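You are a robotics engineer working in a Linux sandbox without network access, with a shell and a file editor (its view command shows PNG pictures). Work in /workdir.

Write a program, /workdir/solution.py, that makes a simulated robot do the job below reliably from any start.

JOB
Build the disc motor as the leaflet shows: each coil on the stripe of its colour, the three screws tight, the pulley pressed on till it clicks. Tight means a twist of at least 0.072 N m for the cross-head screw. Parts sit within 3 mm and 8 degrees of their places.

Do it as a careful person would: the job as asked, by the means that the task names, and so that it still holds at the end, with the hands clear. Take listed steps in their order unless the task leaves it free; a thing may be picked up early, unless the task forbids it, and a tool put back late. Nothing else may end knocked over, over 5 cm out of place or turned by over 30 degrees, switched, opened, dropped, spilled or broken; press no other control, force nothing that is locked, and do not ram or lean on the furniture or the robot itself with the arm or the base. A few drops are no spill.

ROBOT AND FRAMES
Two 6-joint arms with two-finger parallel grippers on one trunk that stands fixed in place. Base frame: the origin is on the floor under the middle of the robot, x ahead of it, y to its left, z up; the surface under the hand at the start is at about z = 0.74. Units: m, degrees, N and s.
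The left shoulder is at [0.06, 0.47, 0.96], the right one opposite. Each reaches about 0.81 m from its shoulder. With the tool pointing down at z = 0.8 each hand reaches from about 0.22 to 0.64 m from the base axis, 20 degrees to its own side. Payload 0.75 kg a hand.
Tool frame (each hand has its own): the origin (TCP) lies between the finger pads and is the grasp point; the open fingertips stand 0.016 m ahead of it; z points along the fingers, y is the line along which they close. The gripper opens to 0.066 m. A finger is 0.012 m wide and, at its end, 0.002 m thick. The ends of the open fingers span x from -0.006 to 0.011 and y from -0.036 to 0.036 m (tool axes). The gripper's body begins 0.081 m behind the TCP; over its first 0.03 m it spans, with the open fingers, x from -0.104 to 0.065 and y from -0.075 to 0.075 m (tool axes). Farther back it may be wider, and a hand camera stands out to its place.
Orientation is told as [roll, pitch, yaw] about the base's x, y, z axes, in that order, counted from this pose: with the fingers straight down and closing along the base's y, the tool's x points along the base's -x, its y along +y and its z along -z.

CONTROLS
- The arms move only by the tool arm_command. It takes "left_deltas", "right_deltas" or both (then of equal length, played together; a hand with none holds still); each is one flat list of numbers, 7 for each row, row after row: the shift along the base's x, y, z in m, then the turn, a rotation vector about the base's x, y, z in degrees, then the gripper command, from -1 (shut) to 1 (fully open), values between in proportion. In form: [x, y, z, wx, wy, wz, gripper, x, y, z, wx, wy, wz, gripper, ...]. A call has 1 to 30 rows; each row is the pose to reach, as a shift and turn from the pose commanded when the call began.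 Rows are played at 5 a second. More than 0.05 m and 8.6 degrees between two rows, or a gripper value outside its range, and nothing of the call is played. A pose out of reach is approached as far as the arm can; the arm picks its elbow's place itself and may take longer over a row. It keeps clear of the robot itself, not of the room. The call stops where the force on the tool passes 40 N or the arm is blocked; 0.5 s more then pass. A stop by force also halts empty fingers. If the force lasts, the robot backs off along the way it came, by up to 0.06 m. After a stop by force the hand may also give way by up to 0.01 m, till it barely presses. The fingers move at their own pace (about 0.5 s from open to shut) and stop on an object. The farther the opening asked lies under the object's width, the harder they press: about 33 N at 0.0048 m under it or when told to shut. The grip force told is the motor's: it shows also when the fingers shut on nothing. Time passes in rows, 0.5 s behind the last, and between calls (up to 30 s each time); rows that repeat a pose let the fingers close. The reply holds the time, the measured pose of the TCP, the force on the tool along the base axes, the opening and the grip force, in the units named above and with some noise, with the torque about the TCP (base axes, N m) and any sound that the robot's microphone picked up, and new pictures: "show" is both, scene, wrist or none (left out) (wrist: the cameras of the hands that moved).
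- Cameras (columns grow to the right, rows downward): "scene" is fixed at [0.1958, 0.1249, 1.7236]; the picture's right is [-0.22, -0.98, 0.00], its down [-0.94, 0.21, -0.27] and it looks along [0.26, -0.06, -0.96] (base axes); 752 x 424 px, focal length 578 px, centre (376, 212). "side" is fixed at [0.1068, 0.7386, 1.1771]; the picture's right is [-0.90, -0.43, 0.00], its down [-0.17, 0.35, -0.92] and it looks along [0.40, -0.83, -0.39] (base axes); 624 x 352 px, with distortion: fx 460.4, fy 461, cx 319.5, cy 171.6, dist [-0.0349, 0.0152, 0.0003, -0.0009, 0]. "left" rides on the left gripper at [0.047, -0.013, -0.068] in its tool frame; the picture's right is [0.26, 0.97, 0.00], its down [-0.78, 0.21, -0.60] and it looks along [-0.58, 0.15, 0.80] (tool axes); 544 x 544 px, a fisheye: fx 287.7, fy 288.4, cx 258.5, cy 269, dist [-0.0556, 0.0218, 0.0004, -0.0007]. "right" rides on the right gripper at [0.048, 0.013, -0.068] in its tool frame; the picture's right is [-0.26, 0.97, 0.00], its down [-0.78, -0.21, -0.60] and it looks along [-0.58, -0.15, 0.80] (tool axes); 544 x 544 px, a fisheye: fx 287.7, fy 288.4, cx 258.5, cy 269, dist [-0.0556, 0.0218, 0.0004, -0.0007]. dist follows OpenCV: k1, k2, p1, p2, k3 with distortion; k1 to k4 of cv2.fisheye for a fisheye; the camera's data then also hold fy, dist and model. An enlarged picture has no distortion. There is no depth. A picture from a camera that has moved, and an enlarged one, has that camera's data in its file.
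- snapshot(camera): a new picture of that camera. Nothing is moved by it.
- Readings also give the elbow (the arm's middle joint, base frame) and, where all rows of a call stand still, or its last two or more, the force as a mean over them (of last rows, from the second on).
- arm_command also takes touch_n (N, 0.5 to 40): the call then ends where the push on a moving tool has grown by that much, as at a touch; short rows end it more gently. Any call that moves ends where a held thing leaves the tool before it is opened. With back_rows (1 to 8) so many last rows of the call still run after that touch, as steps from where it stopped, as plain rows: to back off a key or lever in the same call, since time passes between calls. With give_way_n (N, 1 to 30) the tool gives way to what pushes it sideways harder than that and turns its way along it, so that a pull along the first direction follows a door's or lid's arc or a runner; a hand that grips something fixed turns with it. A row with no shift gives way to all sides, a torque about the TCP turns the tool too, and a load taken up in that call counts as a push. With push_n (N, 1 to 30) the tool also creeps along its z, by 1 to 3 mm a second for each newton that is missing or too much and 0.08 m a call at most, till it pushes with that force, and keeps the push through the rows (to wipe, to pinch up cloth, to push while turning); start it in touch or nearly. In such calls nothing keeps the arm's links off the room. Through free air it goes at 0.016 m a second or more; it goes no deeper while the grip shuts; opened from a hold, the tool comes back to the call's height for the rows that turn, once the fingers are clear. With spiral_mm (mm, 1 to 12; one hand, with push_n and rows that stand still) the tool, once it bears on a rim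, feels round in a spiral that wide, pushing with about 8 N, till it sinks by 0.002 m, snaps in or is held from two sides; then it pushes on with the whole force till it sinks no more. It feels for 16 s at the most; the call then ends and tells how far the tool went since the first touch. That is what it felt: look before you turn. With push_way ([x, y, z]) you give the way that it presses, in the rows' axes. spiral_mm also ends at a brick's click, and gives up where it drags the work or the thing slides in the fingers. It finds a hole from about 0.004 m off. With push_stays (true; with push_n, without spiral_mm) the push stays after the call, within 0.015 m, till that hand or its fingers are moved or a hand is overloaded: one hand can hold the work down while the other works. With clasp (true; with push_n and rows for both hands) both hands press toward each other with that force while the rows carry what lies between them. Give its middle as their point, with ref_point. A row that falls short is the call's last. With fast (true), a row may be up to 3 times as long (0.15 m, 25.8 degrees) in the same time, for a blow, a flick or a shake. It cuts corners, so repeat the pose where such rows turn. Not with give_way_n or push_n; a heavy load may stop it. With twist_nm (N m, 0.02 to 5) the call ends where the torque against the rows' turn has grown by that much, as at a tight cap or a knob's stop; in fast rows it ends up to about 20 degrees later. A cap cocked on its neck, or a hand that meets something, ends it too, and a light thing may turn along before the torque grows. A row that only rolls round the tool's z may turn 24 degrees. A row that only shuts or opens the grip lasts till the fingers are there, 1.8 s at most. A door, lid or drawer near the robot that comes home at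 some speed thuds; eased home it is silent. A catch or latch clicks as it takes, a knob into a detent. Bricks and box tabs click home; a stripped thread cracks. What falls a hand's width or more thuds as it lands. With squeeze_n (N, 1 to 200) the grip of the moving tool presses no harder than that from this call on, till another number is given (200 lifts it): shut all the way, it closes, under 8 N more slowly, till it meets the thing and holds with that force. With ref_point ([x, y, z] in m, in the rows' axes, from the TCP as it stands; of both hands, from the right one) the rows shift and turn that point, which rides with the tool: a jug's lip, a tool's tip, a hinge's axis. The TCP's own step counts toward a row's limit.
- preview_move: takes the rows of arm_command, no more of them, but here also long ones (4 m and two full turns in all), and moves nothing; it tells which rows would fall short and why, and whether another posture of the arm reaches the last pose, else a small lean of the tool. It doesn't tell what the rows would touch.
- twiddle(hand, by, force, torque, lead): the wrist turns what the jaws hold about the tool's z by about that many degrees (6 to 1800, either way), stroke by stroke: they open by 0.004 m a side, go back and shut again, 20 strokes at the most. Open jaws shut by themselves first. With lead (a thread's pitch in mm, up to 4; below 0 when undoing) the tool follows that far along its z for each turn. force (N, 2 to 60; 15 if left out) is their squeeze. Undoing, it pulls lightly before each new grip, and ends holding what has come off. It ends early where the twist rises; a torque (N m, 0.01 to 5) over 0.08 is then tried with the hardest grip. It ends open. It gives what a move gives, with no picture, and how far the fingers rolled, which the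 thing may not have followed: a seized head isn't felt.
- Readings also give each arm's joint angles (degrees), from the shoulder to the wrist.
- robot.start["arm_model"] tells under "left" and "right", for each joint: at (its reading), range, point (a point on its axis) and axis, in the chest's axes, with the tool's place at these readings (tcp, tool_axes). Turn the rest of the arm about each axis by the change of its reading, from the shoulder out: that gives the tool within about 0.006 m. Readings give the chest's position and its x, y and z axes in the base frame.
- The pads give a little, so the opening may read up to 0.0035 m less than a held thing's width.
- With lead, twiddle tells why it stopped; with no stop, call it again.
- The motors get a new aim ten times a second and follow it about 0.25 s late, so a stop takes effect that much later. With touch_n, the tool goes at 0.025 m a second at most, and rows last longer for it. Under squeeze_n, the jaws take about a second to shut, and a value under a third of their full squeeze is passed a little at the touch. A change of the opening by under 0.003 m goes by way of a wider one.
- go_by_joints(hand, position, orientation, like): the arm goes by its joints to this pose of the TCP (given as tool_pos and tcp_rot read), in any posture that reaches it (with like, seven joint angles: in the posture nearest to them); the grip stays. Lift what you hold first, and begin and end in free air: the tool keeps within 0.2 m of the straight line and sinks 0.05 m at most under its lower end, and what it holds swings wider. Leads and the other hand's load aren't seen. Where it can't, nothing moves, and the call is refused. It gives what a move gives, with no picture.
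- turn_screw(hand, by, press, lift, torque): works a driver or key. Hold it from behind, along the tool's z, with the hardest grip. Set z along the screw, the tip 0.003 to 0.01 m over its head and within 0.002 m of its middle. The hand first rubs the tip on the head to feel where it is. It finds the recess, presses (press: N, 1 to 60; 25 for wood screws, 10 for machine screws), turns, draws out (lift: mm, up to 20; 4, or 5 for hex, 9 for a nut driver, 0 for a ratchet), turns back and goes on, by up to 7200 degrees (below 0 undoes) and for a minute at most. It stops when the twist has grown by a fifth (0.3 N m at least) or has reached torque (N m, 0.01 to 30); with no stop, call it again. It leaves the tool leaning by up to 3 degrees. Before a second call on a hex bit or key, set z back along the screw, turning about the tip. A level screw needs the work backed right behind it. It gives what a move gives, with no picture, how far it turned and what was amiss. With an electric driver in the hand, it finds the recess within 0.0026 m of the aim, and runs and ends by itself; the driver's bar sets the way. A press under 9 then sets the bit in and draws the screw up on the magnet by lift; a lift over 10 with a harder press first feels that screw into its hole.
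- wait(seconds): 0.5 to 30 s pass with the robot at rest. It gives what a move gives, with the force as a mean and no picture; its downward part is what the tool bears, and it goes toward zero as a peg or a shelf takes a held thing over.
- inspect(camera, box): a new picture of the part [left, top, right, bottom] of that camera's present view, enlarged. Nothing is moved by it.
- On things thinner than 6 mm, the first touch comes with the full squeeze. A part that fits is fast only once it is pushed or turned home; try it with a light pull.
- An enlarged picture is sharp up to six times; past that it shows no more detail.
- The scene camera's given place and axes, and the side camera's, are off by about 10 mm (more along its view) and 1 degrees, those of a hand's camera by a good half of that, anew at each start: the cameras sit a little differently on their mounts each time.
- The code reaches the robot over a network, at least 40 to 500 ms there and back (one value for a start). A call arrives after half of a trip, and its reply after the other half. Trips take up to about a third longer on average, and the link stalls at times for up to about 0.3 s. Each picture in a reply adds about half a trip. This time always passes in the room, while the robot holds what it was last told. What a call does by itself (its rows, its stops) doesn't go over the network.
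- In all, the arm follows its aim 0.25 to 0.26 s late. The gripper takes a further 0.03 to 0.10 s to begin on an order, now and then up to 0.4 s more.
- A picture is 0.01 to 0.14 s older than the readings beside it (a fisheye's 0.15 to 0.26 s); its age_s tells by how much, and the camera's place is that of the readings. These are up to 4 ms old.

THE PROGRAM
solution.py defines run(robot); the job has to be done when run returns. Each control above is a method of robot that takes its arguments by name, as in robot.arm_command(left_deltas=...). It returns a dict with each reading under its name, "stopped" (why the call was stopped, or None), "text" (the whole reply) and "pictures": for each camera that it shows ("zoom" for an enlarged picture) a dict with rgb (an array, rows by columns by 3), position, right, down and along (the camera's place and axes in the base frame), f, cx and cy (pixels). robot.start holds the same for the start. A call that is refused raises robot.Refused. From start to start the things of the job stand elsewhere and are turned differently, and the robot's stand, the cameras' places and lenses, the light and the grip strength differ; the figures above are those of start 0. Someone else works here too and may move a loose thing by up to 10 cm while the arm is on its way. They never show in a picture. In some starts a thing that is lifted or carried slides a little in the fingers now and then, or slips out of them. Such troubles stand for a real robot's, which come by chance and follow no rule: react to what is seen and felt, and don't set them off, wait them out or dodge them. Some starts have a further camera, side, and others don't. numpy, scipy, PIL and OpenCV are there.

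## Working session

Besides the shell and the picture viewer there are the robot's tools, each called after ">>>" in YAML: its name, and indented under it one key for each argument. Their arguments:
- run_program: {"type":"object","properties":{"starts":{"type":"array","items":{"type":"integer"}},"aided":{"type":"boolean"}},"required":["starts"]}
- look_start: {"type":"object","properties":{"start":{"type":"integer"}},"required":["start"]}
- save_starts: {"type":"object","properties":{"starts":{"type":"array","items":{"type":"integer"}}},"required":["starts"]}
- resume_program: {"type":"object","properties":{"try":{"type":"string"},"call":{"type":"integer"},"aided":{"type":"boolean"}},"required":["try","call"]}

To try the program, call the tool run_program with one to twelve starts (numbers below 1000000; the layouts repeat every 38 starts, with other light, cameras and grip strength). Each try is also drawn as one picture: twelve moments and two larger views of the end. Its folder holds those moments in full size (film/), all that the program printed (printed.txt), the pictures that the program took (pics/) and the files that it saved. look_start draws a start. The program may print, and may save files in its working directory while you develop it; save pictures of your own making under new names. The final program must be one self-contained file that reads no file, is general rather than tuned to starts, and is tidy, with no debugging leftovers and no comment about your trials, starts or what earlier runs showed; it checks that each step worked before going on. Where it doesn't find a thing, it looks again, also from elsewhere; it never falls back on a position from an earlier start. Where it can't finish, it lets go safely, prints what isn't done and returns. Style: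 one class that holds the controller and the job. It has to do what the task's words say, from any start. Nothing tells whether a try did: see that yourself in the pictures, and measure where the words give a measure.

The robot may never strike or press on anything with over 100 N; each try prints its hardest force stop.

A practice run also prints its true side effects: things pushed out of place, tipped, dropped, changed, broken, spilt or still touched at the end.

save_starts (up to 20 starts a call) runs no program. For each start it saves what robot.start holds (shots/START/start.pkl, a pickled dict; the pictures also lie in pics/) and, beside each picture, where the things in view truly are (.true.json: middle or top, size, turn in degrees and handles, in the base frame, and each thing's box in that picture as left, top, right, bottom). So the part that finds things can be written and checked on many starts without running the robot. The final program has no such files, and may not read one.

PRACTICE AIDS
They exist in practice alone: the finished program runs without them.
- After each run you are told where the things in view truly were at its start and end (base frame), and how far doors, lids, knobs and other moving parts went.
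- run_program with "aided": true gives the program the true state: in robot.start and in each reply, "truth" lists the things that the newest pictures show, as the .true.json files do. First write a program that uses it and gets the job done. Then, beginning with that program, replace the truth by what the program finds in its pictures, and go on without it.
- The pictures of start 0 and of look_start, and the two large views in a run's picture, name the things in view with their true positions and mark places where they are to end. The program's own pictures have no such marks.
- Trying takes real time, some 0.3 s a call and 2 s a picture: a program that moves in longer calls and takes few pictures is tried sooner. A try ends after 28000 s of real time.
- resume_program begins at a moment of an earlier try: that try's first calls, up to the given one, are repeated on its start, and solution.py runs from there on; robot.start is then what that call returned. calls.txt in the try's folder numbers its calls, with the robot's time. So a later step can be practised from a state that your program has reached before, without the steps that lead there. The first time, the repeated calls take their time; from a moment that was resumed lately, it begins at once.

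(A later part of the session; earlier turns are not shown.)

```bash
cd /workdir; cat src/c_arm.py src/d_kit.py src/e_room.py src/e_set.py
```

```text
# ---------------------------------------------------------------------------------------------------- arms

JOINT_AXES = np.eye(3)[[2, 1, 1, 0, 1, 0]]  # azimuth, shoulder, elbow, forearm roll, wrist pitch, wrist roll
FLANGE = np.array([[0.0, 0, 1], [0, 1, 0], [-1, 0, 0]])
FINGERS_DOWN = np.diag([-1.0, 1, -1])
# Spreads of what the readings don't tell: the zero of each joint, the arm's foot and the camera's mount.
DOUBT = np.r_[np.radians([0.3, 0.6, 0.6, 2, 2, 2]), 25, 25, 8, np.radians([1.2, 1.2, 4]), 7, 7, 7, np.radians([0.7] * 3)]
TIP = np.array([3.0, 0, 16])  # the middle of the fingertips in the tool's frame
OPEN = 66.0


def make_arm(hand, start):
    model = start["arm_model"][hand]
    shoulder, elbow, wrist = (np.array(model["point"][k]) * 1000 for k in (1, 3, 5))
    links = np.linalg.norm([elbow - shoulder, wrist - elbow, np.array(model["tcp"]) * 1000 - wrist], axis=1)
    read = read_pose(start, hand)
    return Record(hand=hand, shoulder=shoulder + np.array(start["chest position"]) * 1000, links=links,
                  errors=np.zeros(len(DOUBT)), sightings=[], camera=inv(read) @ make_view(start["pictures"][hand], 1).told,
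                  white=np.full(3, 110.0), read=read, aim=None, sag=np.zeros(6), opening=OPEN,
                  gap=OPEN, held=None, hold=None, width=0.0)


def read_pose(reply, hand):
    rot = Rotation.from_euler("xyz", reply[hand + "_tcp_rot"], degrees=True).as_matrix()
    return pose(rot @ FINGERS_DOWN, np.array(reply[hand + "_tool_pos"]) * 1000)


def frames(arm, q):
    """The tool's pose as it would be read, and a point and the direction of each joint's axis."""
    rot, at, points, axes = np.eye(3), arm.shoulder, [], []
    for turned, axis, link in zip(q, JOINT_AXES, (0, arm.links[0], arm.links[1], 0, 0, arm.links[2])):
        points.append(at)
        axes.append(rot @ axis)
        rot = rot @ cv2.Rodrigues(axis * turned)[0]
        at = at + rot[:, 0] * link
    return pose(rot @ FLANGE, at), np.array(points), np.array(axes)


def joints(arm, tool):
    a, b, c = arm.links
    w = tool[:3, 3] - c * tool[:3, 2] - arm.shoulder
    d = min(np.linalg.norm(w), a + b - 1e-3)
    azimuth = math.atan2(w[1], w[0])
    lift = -math.atan2(w[2], math.hypot(w[0], w[1])) - math.acos(max(-1, min(1, (a * a + d * d - b * b) / (2 * a * d))))
    elbow = math.acos(max(-1, min(1, (d * d - a * a - b * b) / (2 * a * b))))
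    ca, sa, ce, se = math.cos(azimuth), math.sin(azimuth), math.cos(lift + elbow), math.sin(lift + elbow)
    m = np.array([[ca * ce, sa * ce, -se], [-sa, ca, 0], [ca * se, sa * se, ce]]) @ tool[:3, :3] @ FLANGE.T
    return np.array([azimuth, lift, elbow, math.atan2(m[1, 0], -m[2, 0]), math.acos(max(-1, min(1, m[0, 0]))),
                     math.atan2(m[0, 1], m[0, 2])])


def footing(arm, errors):
    return nudge(pose(None, arm.shoulder), errors[6:12]) @ pose(None, -arm.shoulder)


def true_tool(arm, q, errors=None):
    """Where the tool is when the joints read q."""
    errors = arm.errors if errors is None else errors
    return footing(arm, errors) @ frames(arm, q + errors[:6])[0]


def true_camera(arm, errors=None):
    """The camera's pose in the tool's frame."""
    return nudge(arm.camera, (arm.errors if errors is None else errors)[12:])


def joints_for(arm, tool):
    """What the joints read when the tool truly is at this pose."""
    return joints(arm, inv(footing(arm, arm.errors)) @ tool) - arm.errors[:6]


def tool_of(arm):
    return true_tool(arm, joints(arm, arm.read))


def aim_for(arm, q, way=0.0):
    """The pose to command for joint readings q: against gravity, and against friction in joints that move some way."""
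    reach = span(frames(arm, q)[0][:3, 3], arm.shoulder)
    sag, friction = (0, -0.0023 * reach, -0.48, 0, 0, 0), (0.08, 0.2 + 0.0013 * reach, 0.42, 0.18, 0.26, 0.15)
    return frames(arm, q + arm.sag + np.radians(sag) + np.radians(friction) * way)[0]


def freedom(q):
    """By how many degrees the joints are inside the range in which the arm moves well."""
    _, lift, elbow, roll, pitch, spin = np.degrees(q)
    return min(-lift - 10, lift + 150, elbow - 14, 147 - elbow, 97 - abs(roll), pitch - 10, 117 - pitch, 167 - abs(spin))


def strain(q):
    """How awkward a posture is for fine work."""
    _, lift, elbow, roll, pitch, spin = np.degrees(q)
    return ((max(0, 60 - elbow) / 17) ** 2 + (max(0, 35 - pitch) / 12) ** 2 + (roll / 45) ** 2 + (spin / 150) ** 4
            + (max(0, lift + 16) / 5) ** 2)


def tool_axes(azimuth, tilt, spin=0.0):
    """A tool that points down, leans its fingers by tilt towards the azimuth and is spun about its own axis."""
    return turn(UP, azimuth) @ turn(Y, -tilt) @ FINGERS_DOWN @ turn(UP, spin)


def calibrate(arm):
    """Finds the errors that best explain all sightings of the base and of the hand's own fingers."""
    def misses(scaled):
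        errors = scaled * DOUBT
        camera = true_camera(arm, errors)
        return np.concatenate([scaled] + [
            s.weight @ offset((np.eye(4) if s.q is None else true_tool(arm, s.q, errors)) @ camera @ s.seen, s.truth)
            for s in arm.sightings])
    arm.errors = least_squares(misses, arm.errors / DOUBT, loss="soft_l1", f_scale=2.5, max_nfev=8).x * DOUBT


def register(arm, view):
    """Places a view of the hand's camera, and the fingers that hide parts of it, by the arm's present calibration."""
    view.tool = true_tool(arm, view.q)
    view.at, view.white = view.tool @ true_camera(arm) @ view.lens, arm.white
    view.screens = apply(view.tool, finger_shape(view.gap, whole=True).faces)
    return view


def sighting(view, found, truth, slack, q=None):
    """A fitted pose as the camera saw it, weighted by the fit's own spread and a slack on top of it."""
    spread = np.linalg.inv(found.info + np.eye(6) * 1e-6) * 4 + np.linalg.inv(slack)
    return Record(q=q, seen=view.lens @ inv(view.at) @ found.at, truth=truth, weight=np.linalg.cholesky(np.linalg.inv(spread)).T)


# ---------------------------------------------------------------------------------------------------- the kit

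TABLE, BOARD = 740.0, 749.0
POSTS, CORES = (0, 120, 240), (30, 90, 150, 210, 270, 330)


def finger_shape(gap, whole=False):
    """Both fingers in the tool's frame: their straight ends, or all that they may hide."""
    rings = [(-17.5, 17.3, 4.5, 21.7, -28), (-1.5, 8.5, 0.05, 1.8, 16.1), (3, 3, 1, 1, 16.1)]
    if whole:
        rings = [(-38, 30, 7, 33, -84), (-27, 33, 5, 32, -50)] + [(-20, 20, 3.5, 23.5, -28), (-2.3, 9.3, -0.4, 2.4, 16.7),
                                                                  (3, 3, 1, 1, 16.7)]
    return joined(*(loft([oblong(x0, x1, *sorted([side * (gap / 2 + y0), side * (gap / 2 + y1)]), z)
                          for x0, x1, y0, y1, z in rings], DARK, (0,)) for side in (-1, 1)))


def base_shape(stripes=(ANY,) * 6):
    pieces = [lathe([(75, 0), (74.7, 12), (16.2, 12), (15.2, 11), (15.2, 7), (6.9, 7), (6.9, 0)], PLAIN, 64, quiet=(0, 6))]
    for way in POSTS:
        pieces.append(lathe([(7, 12), (7, 60), (4.75, 60), (4.75, 62.4), (4.15, 63), (2.7, 63), (2.7, 50)], PLAIN, 20,
                            polar(64, way), (2, 3, 6)))
    for way, paint in zip(CORES, stripes):
        core = loft([oblong(38 - h, 38 + h, -h, h, z) for h, z in ((3.7, 12), (3.7, 28), (2.5, 30.3), (0, 30.3))], ANY)
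        pieces.append(placed(joined(core, mark(oblong(27, 72, -8, 8, 12.15), paint, PLAIN)), spun(way)))
    return joined(*pieces)


def coil_shape(paint):
    def flange(z, bevel=0.0):
        return ring(13.94 - bevel, z, 24, half=(13 - bevel, 11.93 - bevel))
    bore = [ring(9, z, 24, half=(4.13, 4.13)) for z in (9.28, -9.28)]
    rings = bore + [flange(-9.28, 0.4), flange(-8.88), flange(-8.1), ring(10, -8.1, 24), ring(10, 8.1, 24), flange(8.1),
                    flange(8.88), flange(9.28, 0.4)] + bore[:1]
    hole = oblong(-4.13, 4.13, -4.13, 4.13, 9.45)
    strip = joined(mark(oblong(-11.83, 11.83, -5.22, 5.22, 9.43), PLAIN, paint), surface([hole[[0, 1, 2]], hole[[0, 2, 3]]]))
    return joined(loft(rings, [paint] * 5 + [WIRE] + [paint] * 3 + [ANY], (0, 2, 3, 4, 5, 6, 7, 8, 9)), strip)


def bearing_shape():
    half = [(4.96, 4), (5.44, 4.5), (7.85, 4.5), (12.4, 4.5), (14.4, 4.5), (15, 3.9)]
    paints = [ANY, ANY, DARK, ANY, ANY]
    return lathe(half[:1] + [(r, -z) for r, z in half] + half[::-1], [ANY] + paints + [ANY] + paints[::-1])


def sleeve_shape():
    half = [(5.12, 5.9), (5.75, 6.55), (8.6, 6.55), (9, 6.15)]
    return lathe(half[:1] + [(r, -z) for r, z in half] + half[::-1], BRASS, 24)


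def pulley_shape():
    half = [(4, 8), (16, 8), (16, 5), (13.2, 1.2)]
    return lathe(half[:1] + [(r, -z) for r, z in half] + half[::-1], ORANGE)


def screw_shape():
    return lathe([(0, -10), (2.05, -10), (2.55, -9.5), (2.55, 5.9), (4.68, 5.9), (4.68, 8.3), (4.43, 9.4), (3.79, 10), (3.02, 10),
                  (0, 7)], ANY, 24, quiet=(0, 2, 3, 5, 6, 9))


def head_shape():
    return lathe([(0, 5.9), (4.68, 5.9), (4.68, 8.3), (4.43, 9.4), (3.79, 10), (3.02, 10), (0, 7)], ANY, 24, quiet=(0, 2, 3, 6))


def rotor_shape():
    shaft = lathe([(0, -31), (3.2, -31), (4.2, -30), (4.2, -22), (8, -22), (8, -4), (50, -4), (50, 0), (10.7, 0),
                   (10.7, 11.4), (4.2, 11.4), (4.2, 34.4), (3.8, 34.9), (3.8, 52), (2.8, 53), (0, 53)],
                  [ANY] * 5 + [DARK] * 3 + [ANY] * 7, 40, quiet=(0, 15))
    return joined(shaft, *(lathe([(9.1, 0), (9.1, 1), (0, 1)], ANY, 16, polar(38.1, 45 * k)) for k in range(8)))


def plate_shape():
    hub = lathe([(10.5, 3), (10.5, 0), (21.9, 0), (21.9, 9.9), (15.8, 9.9), (15.2, 9.2), (15.2, 3), (10.5, 3)], PLAIN,
                quiet=(0, 5, 6))
    ways = np.r_[np.linspace(-131, 131, 20), 160, 200]
    hole, rim = (np.array([polar(radius, way) for way in ways]) + 64 * X for radius in (2.87, 10.55))
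    rim[-2:] = (19, 7.96, 0), (19, -7.96, 0)
    arm = loft([hole + 5.9 * UP, hole + 3 * UP, rim * (1, 1, 0) + 0.01 * UP, rim + 5.9 * UP, hole + 5.9 * UP], PLAIN, (0, 1))
    return joined(hub, *(placed(arm, spun(way)) for way in POSTS))


BOARD_EDGES = (-170, 110, -285, 285)  # in the frame of the base


def board_shape():
    x0, x1, y0, y1 = BOARD_EDGES
    return loft([oblong(x0, x1, y0, y1, TABLE - BOARD), oblong(x0, x1, y0, y1, 0), oblong(0, 0, 0, 0, 0)], [ANY, PLAIN])


def fixtures_shape():
    """What stands on the board: the base's nest, and the pegs and holders of the parts and of the screwdriver."""
    pegs = [(*polar(82.6, way)[:2], 6.5, 10.7) for way in (60, -60, 150, -150)]
    pegs += [(-87.1, y, 4.5, 10.6) for y in (-16.6, 16.6)] + [(-130, 50, 3.8, 7.6), (-130, -10, 2.8, 7.6)]
    pegs += [(-125, y, 8, 8) for y in (-83, -115, -147)] + [(x, y, 3.6, 9.5) for x in (10, 65) for y in (136, 187.5, 239)]
    pegs += [(x, 115, r, z) for x in (-65, -125) for r, z in ((9, 7.5), (4, 14))] + [(25, -190, 14, 14), (25, -190, 9.5, 19)]
    pegs += [(-90, 214.5, 17, 16.5), (-115, -235, 14, 42)]
    return joined(block(-95, -74, -11.5, 11.5, 0, 10), lathe([(12, 42), (20, 75), (20, 98), (0, 100)], ANY, 16, (-115, -238)),
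                  *(lathe([(r, 0), (r, z), (0, z)], ANY, 16, (x, y)) for x, y, r, z in pegs))


def leaflet_shape():
    """The leaflet on its stand, from the middle of its foot."""
    return loft([oblong(-3, 160, -214, 214, 0), oblong(-3, 160, -214, 214, 7), oblong(146, 160, -214, 214, 272),
                 oblong(150, 150, 0, 0, 272)], ANY)


def off_board(base, points):
    """How far points lie outside the board's outline; below zero, inside it."""
    x0, x1, y0, y1 = BOARD_EDGES
    p = apply(inv(base), points)
    return np.maximum(np.maximum(x0 - p[..., 0], p[..., 0] - x1), np.maximum(y0 - p[..., 1], p[..., 1] - y1))


def ground(base, points, margin=0.0):
    return np.where(off_board(base, points) < margin, BOARD, TABLE)


# ---------------------------------------------------------------------------------------------------- clearance


def hull(points):
    """A convex solid: its corners and the planes of its faces."""
    found = ConvexHull(points)
    return Record(corners=np.asarray(points, float)[found.vertices], planes=np.unique(found.equations.round(4), axis=0))


def dots(shape, step):
    """Points about a step apart on those faces of a shape that don't look down."""
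    a, b, c = shape.faces.transpose(1, 0, 2)
    normal = np.cross(b - a, c - a)
    area = np.linalg.norm(normal, axis=1) / 2 * (unit(normal)[:, 2] > -0.9)
    chance = np.random.default_rng(0)
    k = chance.choice(len(area), int(6 * area.sum() / step ** 2), p=area / area.sum())
    u, v = np.sort(chance.random((2, len(k), 1)), axis=0)
    points = np.r_[a, a[k] * u + b[k] * (v - u) + c[k] * (1 - v)]
    return points[np.unique(np.round(points / step), axis=0, return_index=True)[1]]


def box(x0, x1, y0, y1, z0, z1):
    return np.r_[oblong(x0, x1, y0, y1, z0), oblong(x0, x1, y0, y1, z1)]


FINGER_END = hull(np.r_[oblong(-1.5, 8.5, 0, 1.8, 16.1), oblong(-17.5, 17.3, 4.5, 21.7, -28)])
FINGER_ROOT = hull(np.r_[oblong(-17.5, 17.3, 4.5, 21.7, -28), oblong(-26, 31, 6, 31, -48), oblong(-38, 30, 8, 32, -84)])
BODY = [hull(box(*sizes)) for sizes in ((-36, 36, -76, 76, -200, -81), (30, 68, -32, 32, -105, -56),
                                        (-106, -30, -36, 36, -160, -92))]


def distance(solid, points):
    """About how far the nearest of the points is from a convex solid; below zero, inside it."""
    return (points @ solid.planes[:, :3].T + solid.planes[:, 3]).max(1).min(initial=99.0)


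def clearance(base, obstacles, tool, gap, load=None):
    """How near the fingertips, and how near the rest of the hand or its load, come to the obstacles or the ground."""
    near = apply(inv(tool), obstacles[np.abs(obstacles - tool[:3, 3]).max(1) < 200])
    folded = np.c_[near[:, 0], np.abs(near[:, 1]) - gap / 2, near[:, 2]]

    def above(corners):
        points = apply(tool, corners)
        return (points[:, 2] - ground(base, points, 1.0)).min()

    def finger(solid):
        corners = solid.corners + (0, gap / 2, 0)
        return min(distance(solid, folded), above(np.r_[corners, corners * (1, -1, 1)]))

    rest = [finger(FINGER_ROOT)] + [min(distance(s, near), above(s.corners)) for s in BODY + ([load] if load else [])]
    return finger(FINGER_END), min(rest)


def cheapest(options, extra, patience):
    """The option that costs least once an extra, which is slow to reckon, is added; the likeliest are tried first."""
    best = Record(cost=math.inf)
    for option in sorted(options, key=lambda option: option.cost)[:patience]:
        if option.cost >= best.cost:
            break
        cost = option.cost + extra(option)
        if cost < best.cost:
            best = Record(**{**vars(option), "cost": cost})
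    return best


# ---------------------------------------------------------------------------------------------------- the parts


FLIP = pose(turn(X, 180))


def make_grip(way, point, width, depth, cost=0.0):
    """The fingers close on a point of a part, along its y turned by way, and their tips reach that deep past it. A point
    under the part's middle is taken from below."""
    down = FINGERS_DOWN if point[2] > 0 else np.eye(3)
    return Record(at=pose(turn(UP, way) @ down, point), width=width, depth=depth, cost=cost)


def end_grips(height, width, *depths):
    return [make_grip(0, (0, 0, side * height), width, depth, k) for side in (1, -1) for k, depth in enumerate(depths)]


def holding(grip, pitch, slant=0):
    """The tool's pose in the part's frame, pitched about the line along which the fingers close. The part comes round
    from a slant of that line as they shut."""
    return grip.at @ pose(turn(X, slant) @ turn(Y, pitch)) @ pose(None, UP * grip.depth - TIP)


def make_kind(name, shape, paint, grips, **traits):
    """A kind of part. It fits its place again after a turn by period (0: by any angle) and, if it flips, upside down.
    It shows as a blob of some radius at one of some heights, in its homes or loose; it may lean, lie, and be spun in ways
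    that look different. Let go at a tilt of up to rights, it falls upright."""
    corners = shape.faces.reshape(-1, 3)
    usual = dict(period=0, flips=False, lies=False, lean=28, spins=(0,), heights=(9,), homes=(), sure=0.42, pitches=60, rights=33)
    return Record(name=name, shape=shape, paint=paint, grips=grips, dots=dots(shape, 2.5), foot=corners[:, 2].min(),
                  hull=hull(np.unique(corners.round(2), axis=0)), top=corners[:, 2].max(),
                  radius=np.linalg.norm(corners, axis=1).max(), **{**usual, **traits})


COIL_GRIPS = [make_grip(way, (0, 0, height), width, 8, cost) for height in (8.6, -8.6)
              for way, width, cost in ((0, 23.8, 0), (90, 26, 0.3), (50, 27.9, 1.5), (130, 27.9, 1.5))]
COILS = {paint: make_kind(name + " coil", coil_shape(paint), paint, COIL_GRIPS, period=180, lies=True, spins=(0, 45, 90, 135),
                          blob=13, heights=(12,)) for paint, name in ((RED, "red"), (YELLOW, "yellow"), (BLUE, "blue"))}
BEARING = make_kind("bearing", bearing_shape(), ANY, end_grips(2.5, 30, 2.5, 1), flips=True, lean=18, blob=15,
                    homes=[spun(0, (x, 115, 12)) for x in (-65, -125)], pitches=45)
SLEEVE = make_kind("sleeve", sleeve_shape(), BRASS, end_grips(1.5, 18, 3.5), flips=True, lies=True, blob=9)
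PULLEY = make_kind("pulley", pulley_shape(), ORANGE, end_grips(6.5, 32, 7), flips=True, lies=True, blob=16, heights=(13,))
SCREW = make_kind("screw", screw_shape(), ANY, [make_grip(0, (0, 0, 7.6), 9.2, 3), make_grip(0, (0, 0, 7.6), 9.2, 1.2, 1),
                                                make_grip(0, (0, 0, -6), 5, 3, 3)],
                  lies=True, lean=60, blob=6, heights=(4, 16), pitches=85, rights=3)
ROTOR = make_kind("rotor", rotor_shape(), DARK, [make_grip(0, (0, 0, 44), 7.6, 6)], lean=24, spins=(0, 22), blob=50,
                  heights=(31,), homes=[spun(0, (-90, 214.5, 38))], pitches=55, rights=3)
PLATE = make_kind("plate", plate_shape(), ANY, [make_grip(way, (38, 0, 2.7), 15.8, 4) for way in (0, 180)], period=120, lean=7,
                  spins=range(0, 120, 20), blob=30, heights=(7,), homes=[spun(0, (25, -190, 14))], sure=0.3, pitches=45, rights=8)
KIT = [ROTOR, PLATE, BEARING, BEARING, PULLEY, *COILS.values(), *COILS.values(), SLEEVE, SCREW, SCREW, SCREW]


def make_slot(name, kind, seat, entry, until, hover=12):
    """A part's place in the base's frame. The part enters it entry higher, is brought to hover over that, and may be let
    go until higher than its place."""
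    return Record(name=name, kind=kind, seat=seat, entry=entry, until=until, hover=hover, thing=None, fast=False)


def leaflet_steps(stripes):
    """The places of the parts, step by step."""
    return [[make_slot("the lower bearing", BEARING, spun(0, UP * 11.5), 5, 3)],
            [make_slot("the %s at %d degrees" % (COILS[paint].name, way), COILS[paint], spun(way + 90, polar(38, way, 21.3)), 18.3, 5)
             for way, paint in zip(CORES, stripes)],
            [make_slot("the rotor", ROTOR, spun(0, UP * 38.3), 9, 2)],
            [make_slot("the sleeve", SLEEVE, spun(0, UP * 56.2), 41.6, 12)],
            [make_slot("the plate", PLATE, spun(0, UP * 60), 3, 1, 33)],
            [make_slot("the screw at %d degrees" % way, SCREW, spun(0, polar(64, way, 60)), 15.9, 9) for way in POSTS],
            [make_slot("the upper bearing", BEARING, spun(0, UP * 67.5), 28.3, 5)],
            [make_slot("the pulley", PULLEY, spun(0, UP * 83.5), 15.8, 3)]]


def right_way_up(kind, at, up=UP):
    return at @ FLIP if kind.flips and at[:3, 2] @ up < 0 else at


def turns(kind):
    return range(0, 360, kind.period or 15)


def lined_up(kind, seat, at):
    """Of the poses in which a part fits a seat, the one that is turned least from its present pose."""
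    local = inv(seat) @ at
    yaw = heading(swing(local[:3, 2], UP) @ local[:3, 0])
    return seat @ spun(yaw - wrap(yaw, kind.period) if kind.period else yaw)


def resting(base, kind, rot, point):
    """The pose, with these axes and over this point, in which a part touches the board or the table."""
    corners = kind.hull.corners @ rot.T + (point[0], point[1], 0)
    return pose(rot, (point[0], point[1], (ground(base, corners) - corners[:, 2]).max()))


def settled(base, kind, at):
    """The pose that a part falls into when it is let go on the ground: upright, or on its side."""
    at = right_way_up(kind, at)
    axis = at[:3, 2]
    return resting(base, kind, swing(axis, UP if angle(axis, UP) < 45 else axis * (1, 1, 0)) @ at[:3, :3], at[:3, 3])


def misfit(kind, at, seat):
    """How high a part is over its seat, how far beside it, and by how many degrees it is turned from it."""
    d = offset(at, lined_up(kind, seat, at))
    return d[2], math.hypot(d[0], d[1]), math.degrees(np.linalg.norm(d[3:]))
```

```bash
cd /workdir; cat src/f_find.py src/m_motion.py
```

```text
# ---------------------------------------------------------------------------------------------------- finding


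def hidden_pixels(view, faces):
    mask = np.zeros(view.rgb.shape[:2], np.uint8)
    sizes = np.linalg.norm(faces - np.roll(faces, 1, 1), axis=2).max(1)
    for some, n in ((faces[sizes <= 30], 1), (faces[sizes > 30], 6)):
        share = np.arange(n)[:, None, None, None] / n
        rims = project(view, some * (1 - share) + np.roll(some, -1, 1) * share)
        for rim in rims.transpose(1, 2, 0, 3).reshape(-1, 3 * n, 2).round().astype(np.int32):
            cv2.fillPoly(mask, [rim], 255)
    return cv2.dilate(mask, np.ones((5, 5), np.uint8))


def shown(view, points):
    """The pixels of an array of points, and whether they are in plain sight."""
    pixels = project(view, points)
    return pixels, in_frame(view, pixels) & (sample(hidden_pixels(view, view.screens), pixels) == 0)


def votes(views, measure, points):
    """The mean, over the views that show them, of a measure of the picture at an array of points."""
    total, weight = 0.0, 0.15
    for view in views:
        pixels, seen = shown(view, points)
        near = seen * np.minimum(250 / np.linalg.norm(points - view.at[:3, 3], axis=-1), 1.3) ** 2
        total, weight = total + near * sample(measure(view).astype(np.float32), pixels), weight + near
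    return total / weight


def painted(*paints):
    return lambda view: np.max([suits(view.rgb / view.white, paint) for paint in paints], axis=0)


def rough_white(view):
    rgb = view.rgb[::4, ::4].reshape(-1, 3)
    return np.percentile(rgb[(rgb.min(1) > 0.55 * rgb.max(1)) & (rgb.max(1) > 60)], 35, axis=0)


def find_base(view):
    """Looks for the star of six stripes, and fits the base there."""
    x, y, k = np.arange(150, 800, 3.0), np.arange(-550, 550, 3.0), np.arange(-30, 31) * 3.0
    vivid = votes([view], painted(RED, YELLOW, BLUE), grid_of(x, y, BOARD + 12))
    radius, way = np.hypot(k[:, None], k[None]), np.degrees(np.arctan2(k[None], k[:, None]))
    peaks = []
    for yaw in (0, 15, -30, -15):
        stripe = (abs(np.radians(wrap(way - yaw - 30, 60))) * radius < 8) & (radius > 30) & (radius < 72)
        match = cv2.filter2D(vivid, -1, stripe / stripe.sum() - (radius < 90) / (radius < 90).sum())
        for _ in range(2):
            i, j = np.unravel_index(match.argmax(), match.shape)
            peaks.append((match[i, j], x[i], y[j], yaw))
            cv2.circle(match, (int(j), int(i)), 12, 0, -1)
    guesses = [spun(yaw + more, (x, y, BOARD)) for _, x, y, yaw in sorted(peaks)[-4:] for more in (0, 60)]
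    found = best_fit(base_shape(), guesses, [view], firmness(20, 5), (24, 14, 8, 4, 2), 300)
    x0, x1, y0, y1 = BOARD_EDGES
    inside = grid_of(np.linspace(x0, x1, 12), np.linspace(y0, y1, 24), 0)

    def greenness(at):
        return suits(sample(view.rgb, project(view, apply(at, inside))) / view.white, GREEN).mean()

    found.at = min((found.at @ spun(way) for way in POSTS), key=greenness)
    return found


def board_white(views, base):
    x0, x1, y0, y1 = BOARD_EDGES
    grid, colours = grid_of(np.arange(x0 + 10, x1 - 10, 8), np.arange(y0 + 10, y1 - 10, 8), 0), []
    for view in views:
        pixels, seen = shown(view, apply(base, grid))
        colours.append(sample(view.rgb, pixels)[seen & (np.linalg.norm(grid, axis=-1) > 90)])
    return np.median(np.concatenate(colours), axis=0)


def read_stripes(views, base):
    """The colour of the stripe under each core."""
    points = np.array([apply(base @ spun(way), grid_of(np.arange(48, 70, 3), np.arange(-5, 6, 5), 12)).reshape(-1, 3)
                       for way in CORES])
    return tuple(np.array(list(COILS))[np.argmax([votes(views, painted(paint), points).mean(1) for paint in COILS], axis=0)])


def find_leaflet(views, base):
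    """The middle of the leaflet's foot: the near edge of the big patch beyond the board that isn't table."""
    x, y = np.arange(BOARD_EDGES[1] + 4, 300, 2.0), np.arange(-450, 450, 2.0)
    patch = votes(views, lambda view: 1 - painted(GREEN)(view), apply(base, grid_of(x, y, TABLE - BOARD))) > 0.55
    patch = cv2.morphologyEx(patch.astype(np.uint8), cv2.MORPH_OPEN, np.ones((21, 21), np.uint8))
    y, foot = y[patch.any(0)], x[patch.argmax(0)[patch.any(0)]]
    if len(y) < 100:
        return None
    on = abs(y - np.median(y)) < 150
    for tolerance in (15, 6, 6):
        line = np.polyfit(y[on], foot[on], 1)
        on = abs(np.polyval(line, y) - foot) < tolerance
    middle = (y[on].min() + y[on].max()) / 2
    return base @ spun(-math.degrees(math.atan(line[0])), (np.polyval(line, middle), middle, TABLE - BOARD))


def evidence(kind):
    """A measure of how much each pixel of a view looks like a part of this kind."""
    def dark_spots(view):
        light, green = view.rgb[..., 1], painted(GREEN)(view)
        disc = cv2.getStructuringElement(cv2.MORPH_ELLIPSE, (21, 21))
        darker = ramp(1 - light / (cv2.morphologyEx(light, cv2.MORPH_CLOSE, disc) + 1), 0.12, 0.4)
        return np.maximum(darker * (1 - green), cv2.morphologyEx(green, cv2.MORPH_BLACKHAT, disc))

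    def edginess(view):
        grey = np.log(view.rgb[..., 0] + view.rgb[..., 1] + 30)
        return ramp(cv2.morphologyEx(grey, cv2.MORPH_GRADIENT, np.ones((5, 5), np.uint8)), 0.08, 0.3)

    def wound(view):
        flange = painted(kind.paint)(view)
        return np.maximum(flange, painted(WIRE)(view) * cv2.dilate(flange, np.ones((19, 19), np.uint8)))

    return dark_spots if kind is SCREW else edginess if kind.paint == ANY else wound if kind.paint in COILS else painted(kind.paint)


def spots(views, base, kind, count, known):
    """The places, clear of the known faces, where the views best agree that something looks like a part of this kind."""
    corner, size, measure = np.array([-230, -440]), kind.blob, evidence(kind)
    points = apply(base, grid_of(np.arange(corner[0], 290, 2), np.arange(corner[1], 500, 2), 0))
    points[..., 2] = ground(base, points)
    layers = [votes(views, measure, points + UP * height) for height in kind.heights]
    weight, out = np.max([cv2.GaussianBlur(layer, (0, 0), size / 3.3) - cv2.GaussianBlur(layer, (0, 0), size * 0.7)
                          for layer in layers], axis=0), []
    if kind.paint == ANY:
        for face in ((apply(inv(base), known)[..., :2] - corner) / 2).round().astype(np.int32):
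            cv2.polylines(cv2.fillPoly(weight, [face[:, ::-1].copy()], 0), [face[:, ::-1].copy()], True, 0, 4)
    least = max(0.03, 0.25 * weight.max())
    while len(out) < count and weight.max() > least:
        i, j = np.unravel_index(weight.argmax(), weight.shape)
        out.append(points[i, j])
        cv2.circle(weight, (int(j), int(i)), int(size * 0.85), 0, -1)
    return out


def attitudes(kind):
    """The ways in which a part may be turned when it rests somewhere: upright, leaning, lying or upside down."""
    leans = [(0, 0)] + [(kind.lean, way) for way in range(0, 360, 60)]
    leans += [(90, way) for way in range(0, 360 if kind is SCREW else 180, 30) if kind.lies] + [(180, 0)] * (kind is SCREW or kind is PLATE)
    return [turn(polar(1, way), tilt) @ turn(UP, spin) for tilt, way in leans for spin in kind.spins[::1 + (tilt == 90)]]


def best_views(views, point, count):
    """The nearest views that show a point, from different sides as far as possible."""
    left = [view for view in views if in_frame(view, project(view, point), 14) and unhidden(view.screens, view.at[:3, 3], point[None])[0]]
    chosen = []
    while left and len(chosen) < count:
        def merit(view):
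            apart = min([angle(view.at[:3, 3] - point, other.at[:3, 3] - point) for other in chosen] + [25])
            return view.focal[0] / np.linalg.norm(view.at[:3, 3] - point) * (apart + 15)
        chosen.append(left.pop(int(np.argmax([merit(view) for view in left]))))
    return chosen


def near_view(view, point, radius):
    """The view with only those screens that may hide something within a radius of a point."""
    sight = point - view.at[:3, 3]
    corners = view.screens - view.at[:3, 3]
    middle, size = corners.mean(1), np.linalg.norm(corners - corners.mean(1, keepdims=True), axis=2).max(1, initial=0)
    return view_with(view, screens=view.screens[np.linalg.norm(np.cross(middle, unit(sight)), axis=1) < radius + size])


def strip_support(at, views):
    """How well the views bear out that a coil has its pale strip on top, along its x, and nothing like it below."""
    support, weight = 0.0, 0.3
    for view, side in product(views, (1, -1)):
        facing = unit(view.at[:3, 3] - at[:3, 3]) @ at[:3, 2] * side
        points = apply(at, grid_of(np.array([-8.5, 0, 8.5]), np.array([-8.5, 0, 8.5]), 9.3 * side)).reshape(9, 3)[[1, 7, 3, 5]]
        if facing > 0.2 and unhidden(view.screens, view.at[:3, 3], points).all():
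            rgb = sample(view.rgb, project(view, points[None]))[0] / view.white
            vivid = np.ptp(rgb, axis=1) / (rgb.max(1) + 0.05)
            paler = 1 - vivid[:2].sum() / (vivid[2:].sum() + 0.02)
            support += facing * (min(paler, 0.4) - 0.15 if side > 0 else 0.15 - min(abs(paler), 0.4))
            weight += facing
    return support / weight


def recognise(views, kind, guesses, older=()):
    """The pose, near one of the guesses, in which a part of this kind best explains the views."""
    middle, reach, colours = np.mean([guess[:3, 3] for guess in guesses], axis=0), min(kind.blob / 2, 12), kind.paint != ANY
    views = [near_view(view, middle, kind.radius + 20) for view in views]
    found = best_fit(kind.shape, guesses, views, firmness(reach, 15), (reach + 3, reach * 0.7 + 2, 4, 3, 2.5, 2), 160, colours)
    if kind.paint in COILS and found.score > kind.sure:
        ways = [best_fit(kind.shape, [found.at @ pose(turn(X, flip) @ turn(UP, spin))], views, firmness(2, 6), (3, 2), 120, True)
                for flip in (0, 180) for spin in (0, 90)]
        found = max(ways, key=lambda way: way.score + strip_support(way.at, views + list(older)))
    found.at = right_way_up(kind, found.at)
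    return found


def find_parts(views, base, kind, count, known, taken):
    """Up to count poses of parts of a kind: in their holders, or wherever the views show one. Known are the faces of all
    else that stands about, and taken the poses of the parts of this kind that are accounted for."""
    finds, masked = [], [view_with(view, screens=np.r_[view.screens, known]) for view in views]
    places = [[base @ home @ spun(spin) for spin in kind.spins] for home in kind.homes]
    for stage in range(2):
        finds += [recognise(best_views(masked, guesses[0][:3, 3] + UP * min(kind.top, 8), 3), kind, guesses) for guesses in places]
        poses = []
        for found in sorted(finds, key=lambda found: -found.score):
            if found.score > kind.sure and all(np.linalg.norm(found.at[:3, 3] - at[:3, 3]) > 1.3 * kind.blob for at in poses + taken):
                poses.append(found.at)
        if len(poses) >= count or stage:
            return poses[:count]
        places = [[resting(base, kind, rot, point) for rot in attitudes(kind)] for point in spots(masked, base, kind, 2 * count + 1, known)]


def measure(kind, at, view):
    """Fits a part finely in a close view, and stands it upright where it nearly is."""
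    found = fit(kind.shape, at, [view], firmness(3, 5), (2, 1), 300)
    if angle(found.at[:3, 2], UP) < 6:
        upright = pose(swing(found.at[:3, 2], UP) @ found.at[:3, :3], found.at[:3, 3])
        again = fit(kind.shape, upright, [view], firmness(2, (0.3, 0.3, 10)), (1.5, 1), 300)
        if again.score > found.score - 0.05:
            return again.at
    return found.at


def cross_angle(view, at):
    """By how many degrees, of 90, the cross in a screw's head is turned in the room."""
    points = np.array([ring(radius, 9.2, 48) for radius in (1.6, 2.0, 2.4)]) @ swing(UP, at[:3, 2]).T + at[:3, 3]
    shade = np.log(sample(view.rgb, project(view, points)).mean((0, 2)) + 5)
    return -np.angle(np.fft.fft(shade)[4], deg=True) / 4


# ---------------------------------------------------------------------------------------------------- the robot


class MotorBuilder:
    """Moves the two arms, keeps track of the kit and does the job."""

    def __init__(self, robot):
        self.robot = robot
        self.arms = [make_arm(hand, robot.start) for hand in ("right", "left")]
        self.base = None
        self.stripes = (ANY,) * 6
        self.steps = leaflet_steps((RED, YELLOW, BLUE) * 2)
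        self.things = [Record(kind=kind, at=None, last=None, views=[], relays=0, fitted=False) for kind in KIT]
        self.furniture, self.fixed = np.zeros((0, 3, 3)), np.zeros((0, 3))
        self.misses, self.searches = [], 0

    # ------------------------------------------------------------------------------------------------ moving

    def call(self, name, **arguments):
        reply = getattr(self.robot, name)(**arguments)
        for arm in self.arms if "right_tool_pos" in reply else ():
            arm.read, arm.gap = read_pose(reply, arm.hand), reply[arm.hand + "_finger_gap"] * 1000
        return reply

    def send(self, arm, aims, openings, **options):
        """Plays rows to these commanded poses, in as many calls as that takes, and minds what the hand holds."""
        rows, last = [], arm.aim
        for aim, opening in zip(aims, openings):
            d = offset(aim, last)
            rolls = np.linalg.norm(d[:3]) < 1e-3 and np.linalg.norm(np.cross(d[3:], last[:3, 2])) < 1e-5
            n = int(max(np.linalg.norm(d[:3]) / 47, np.degrees(np.linalg.norm(d[3:])) / (23.6 if rolls else 8.3))) + 1
            rows += [(nudge(last, d * k / n), opening) for k in range(1, n + 1)]
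            last = aim
        while True:
            deltas = []
            while rows and len(deltas) < 30 and np.linalg.norm(offset(rows[0][0], arm.aim)[3:]) < 2.7:
                last, opening = rows.pop(0)
                d = offset(last, arm.aim)
                deltas.append([*d[:3] / 1000, *np.degrees(d[3:]), np.clip(2 * opening / OPEN - 1, -1, 1)])
            reply = self.call("arm_command", **{arm.hand + "_deltas": np.ravel(deltas).tolist()}, **options)
            arm.aim, arm.opening = last, opening
            if reply["stopped"]:
                self.take_over(arm)
            if arm.held and arm.gap < 2.5:
                thing, arm.held = arm.held, None
                self.lose(thing, tool_of(arm))
                raise RuntimeError("the %s slipped out of the fingers" % thing.kind.name)
            if reply["stopped"] or not rows:
                return reply

    def take_over(self, arm):
        """Gives the arm a commanded pose that is known, which that at the start or after a stop is not."""
        arm.aim = aim_for(arm, joints(arm, arm.read))
        try:
            self.call("go_by_joints", hand=arm.hand, position=(arm.aim[:3, 3] / 1000).tolist(),
                      orientation=Rotation.from_matrix(arm.aim[:3, :3] @ FINGERS_DOWN).as_euler("xyz", degrees=True).tolist())
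        except self.robot.Refused:
            arm.aim = arm.read

    def play(self, arm, path, opening=None, free=True, urge=1.0, **options):
        """Goes through these joint readings, each joint aimed ahead by its friction, and then lets the joints rest so
        that they don't creep on. A new opening is taken first. In free air it learns the sag."""
        start = anchor = joints(arm, arm.read)
        opening = arm.opening if opening is None else opening
        way, aims = np.zeros(6), [arm.aim] * (opening != arm.opening)
        for q in path:
            moves = abs(q - anchor) > 2e-4
            way, anchor = np.where(moves, np.sign(q - anchor), way), np.where(moves, q, anchor)
            aims.append(aim_for(arm, q, way * urge))
        aims += [aims[-1], aim_for(arm, path[-1])]
        reply = self.send(arm, aims, [opening] * len(aims), **options)
        if free and not reply["stopped"]:
            behind = np.clip(path[-1] - joints(arm, arm.read), -0.008, 0.008) * (abs(path[-1] - start) > 0.012)
            arm.sag = np.clip(0.9 * arm.sag + 0.25 * behind, -0.008, 0.008)
        return reply

    def eased(self, arm, path, pace):
        """Rows along a fine path of joint readings: at most pace mm each, and shorter at both ends."""
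        path = np.array(path)
        tools = [frames(arm, q)[0] for q in path]
        steps = np.array([offset(b, a) for a, b in zip(tools, tools[1:])])
        run = np.r_[0, np.cumsum(np.maximum(np.linalg.norm(steps[:, :3], axis=1), 300 * np.linalg.norm(steps[:, 3:], axis=1)))]
        marks = [0.0]
        while marks[-1] < run[-1] or len(marks) < 2:
            left = run[-1] - marks[-1]
            marks.append(marks[-1] + min(pace, pace / 3 + marks[-1], 0.6 * left + pace / 12, left))
        return list(np.array([np.interp(marks[1:], run, column) for column in path.T]).T)

    def line(self, arm, goal, start=None):
        start = tool_of(arm) if start is None else start
        return [joints_for(arm, nudge(start, offset(goal, start) * k / 8)) for k in range(9)]

    def glide(self, arm, goal, pace=12, **options):
        """Moves the tool along a straight line."""
        return self.play(arm, self.eased(arm, self.line(arm, goal), pace), **options)

    def rates(self, arm, point):
        """How a point of the tool's frame shifts with each of the three big joints."""
        tool, points, axes = frames(arm, joints(arm, arm.read))
        return footing(arm, arm.errors)[:3, :3] @ np.cross(axes, apply(tool, point) - points).T[:, :3]

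    def step(self, arm, turned, **options):
        """Turns the three big joints by so much from where they read."""
        return self.play(arm, [joints(arm, arm.read) + np.r_[turned, 0, 0, 0]], **options)

    def settle(self, arm, point, target, aside, heights, tries=6):
        """Brings a point of the tool's frame to within aside of the arc that the shoulder would take it along to the
        target, between two heights over it. A joint that sticks is urged harder."""
        urge = np.ones(6)
        for k in range(tries + 1):
            rates, now, before = self.rates(arm, point), apply(tool_of(arm), point), joints(arm, arm.read)[:3]
            turned = np.linalg.solve(rates, target - now)
            slide = rates[:2] - np.outer(rates[:2, 1], rates[2]) / rates[2, 1]
            misses, height = np.linalg.norm(slide, axis=0) * abs(turned), now[2] + rates[2, 2] * turned[2] - target[2]
            good = np.linalg.norm(misses) < aside * (1 + 0.08 * k) and heights[0] < now[2] - target[2] < heights[1]
            if good or k == tries:
                return good
            turned[1] = 0 if heights[0] < height < heights[1] else turned[1] + np.mean(heights) / rates[2, 1]
            turned[::2] *= misses[::2] > aside / 2
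            self.step(arm, turned, urge=urge)
            share = (joints(arm, arm.read)[:3] - before) * turned / np.maximum(turned ** 2, 1e-12)
            self.note('     settle', rates @ turned, misses, share, urge[:3])
            urge[:3] = np.where((turned != 0) & (share < 0.35), urge[:3] + (0.9, 0.15, 0.3), 1)

    def dip(self, arm, point, target, **options):
        """Lowers a point of the tool's frame to the target's height by the shoulder alone."""
        drop = target[2] - apply(tool_of(arm), point)[2]
        self.step(arm, [0, drop / self.rates(arm, point)[2, 1], 0], free=False, **options)
        return apply(tool_of(arm), point) - target

    def grip(self, arm, *openings, **options):
        """Takes the fingers through these openings, with the arm at rest."""
        return self.send(arm, [arm.aim] * len(openings), openings, **options)

    def obstacles(self, without=()):
        loose = [apply(t.at, t.kind.dots) for t in self.things if t.at is not None and not any(t is w for w in without)]
        return np.concatenate([self.fixed] + loose)

    def room(self, arm, tool, obstacles, gap=None):
        """The least clearance of the hand, with what it holds, at a pose."""
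        load = hull(apply(arm.hold, arm.held.kind.hull.corners)) if arm.held else None
        return min(clearance(self.base, obstacles, tool, arm.gap if gap is None else gap, load))

    def lifted(self, arm, tool, height):
        """The joint readings for a tool raised to a height, and drawn in or out as far as the arm needs for that."""
        tool = shifted(tool, UP * max(0.0, height - tool[2, 3]))
        inward = unit((arm.shoulder - tool[:3, 3]) * (1, 1, 0))
        options = [joints_for(arm, shifted(tool, inward * d)) for d in (0, 8, 16, 25, 40, 60, -20, -40)]
        return next((q for q in options if freedom(q) > -2), options[0])

    def travel(self, arm, goal, opening=None):
        """Goes to a pose in free air, over whatever stands between."""
        start, obstacles = tool_of(arm), self.obstacles([arm.held])
        gap = arm.gap if opening is None else max(arm.gap, opening)
        ends, best = (joints(arm, arm.read), joints_for(arm, goal)), None
        for height in (0, 810, 840, 870, 900, 940, 990):
            corners = [ends[0], self.lifted(arm, start, height), self.lifted(arm, goal, height), ends[1]]
            legs = [np.linspace(a, b, 2 + int(np.abs(b - a).max() / 0.035)) for a, b in zip(corners, corners[1:])]
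            least = min(self.room(arm, true_tool(arm, q), obstacles, gap) for q in legs[1]) if self.base is not None else 99
            if best is None or least > best[0] + 1:
                best = least, np.concatenate(legs)
            if least > 14:
                break
        reply = self.play(arm, self.eased(arm, best[1], 38), opening)
        if reply["stopped"]:
            raise RuntimeError("the %s arm was stopped on its way: %s" % (arm.hand, reply["stopped"]))

    def park(self, arm):
        """Takes an arm out of the other's way."""
        side = np.sign(arm.shoulder[1])
        goal = pose(tool_axes(0, 0), (400, side * 490, 980))
        if span(tool_of(arm)[:3, 3], goal[:3, 3]) > 50:
            self.travel(arm, goal)

    def take_turn(self, arm):
        self.park(next(other for other in self.arms if other is not arm))
```

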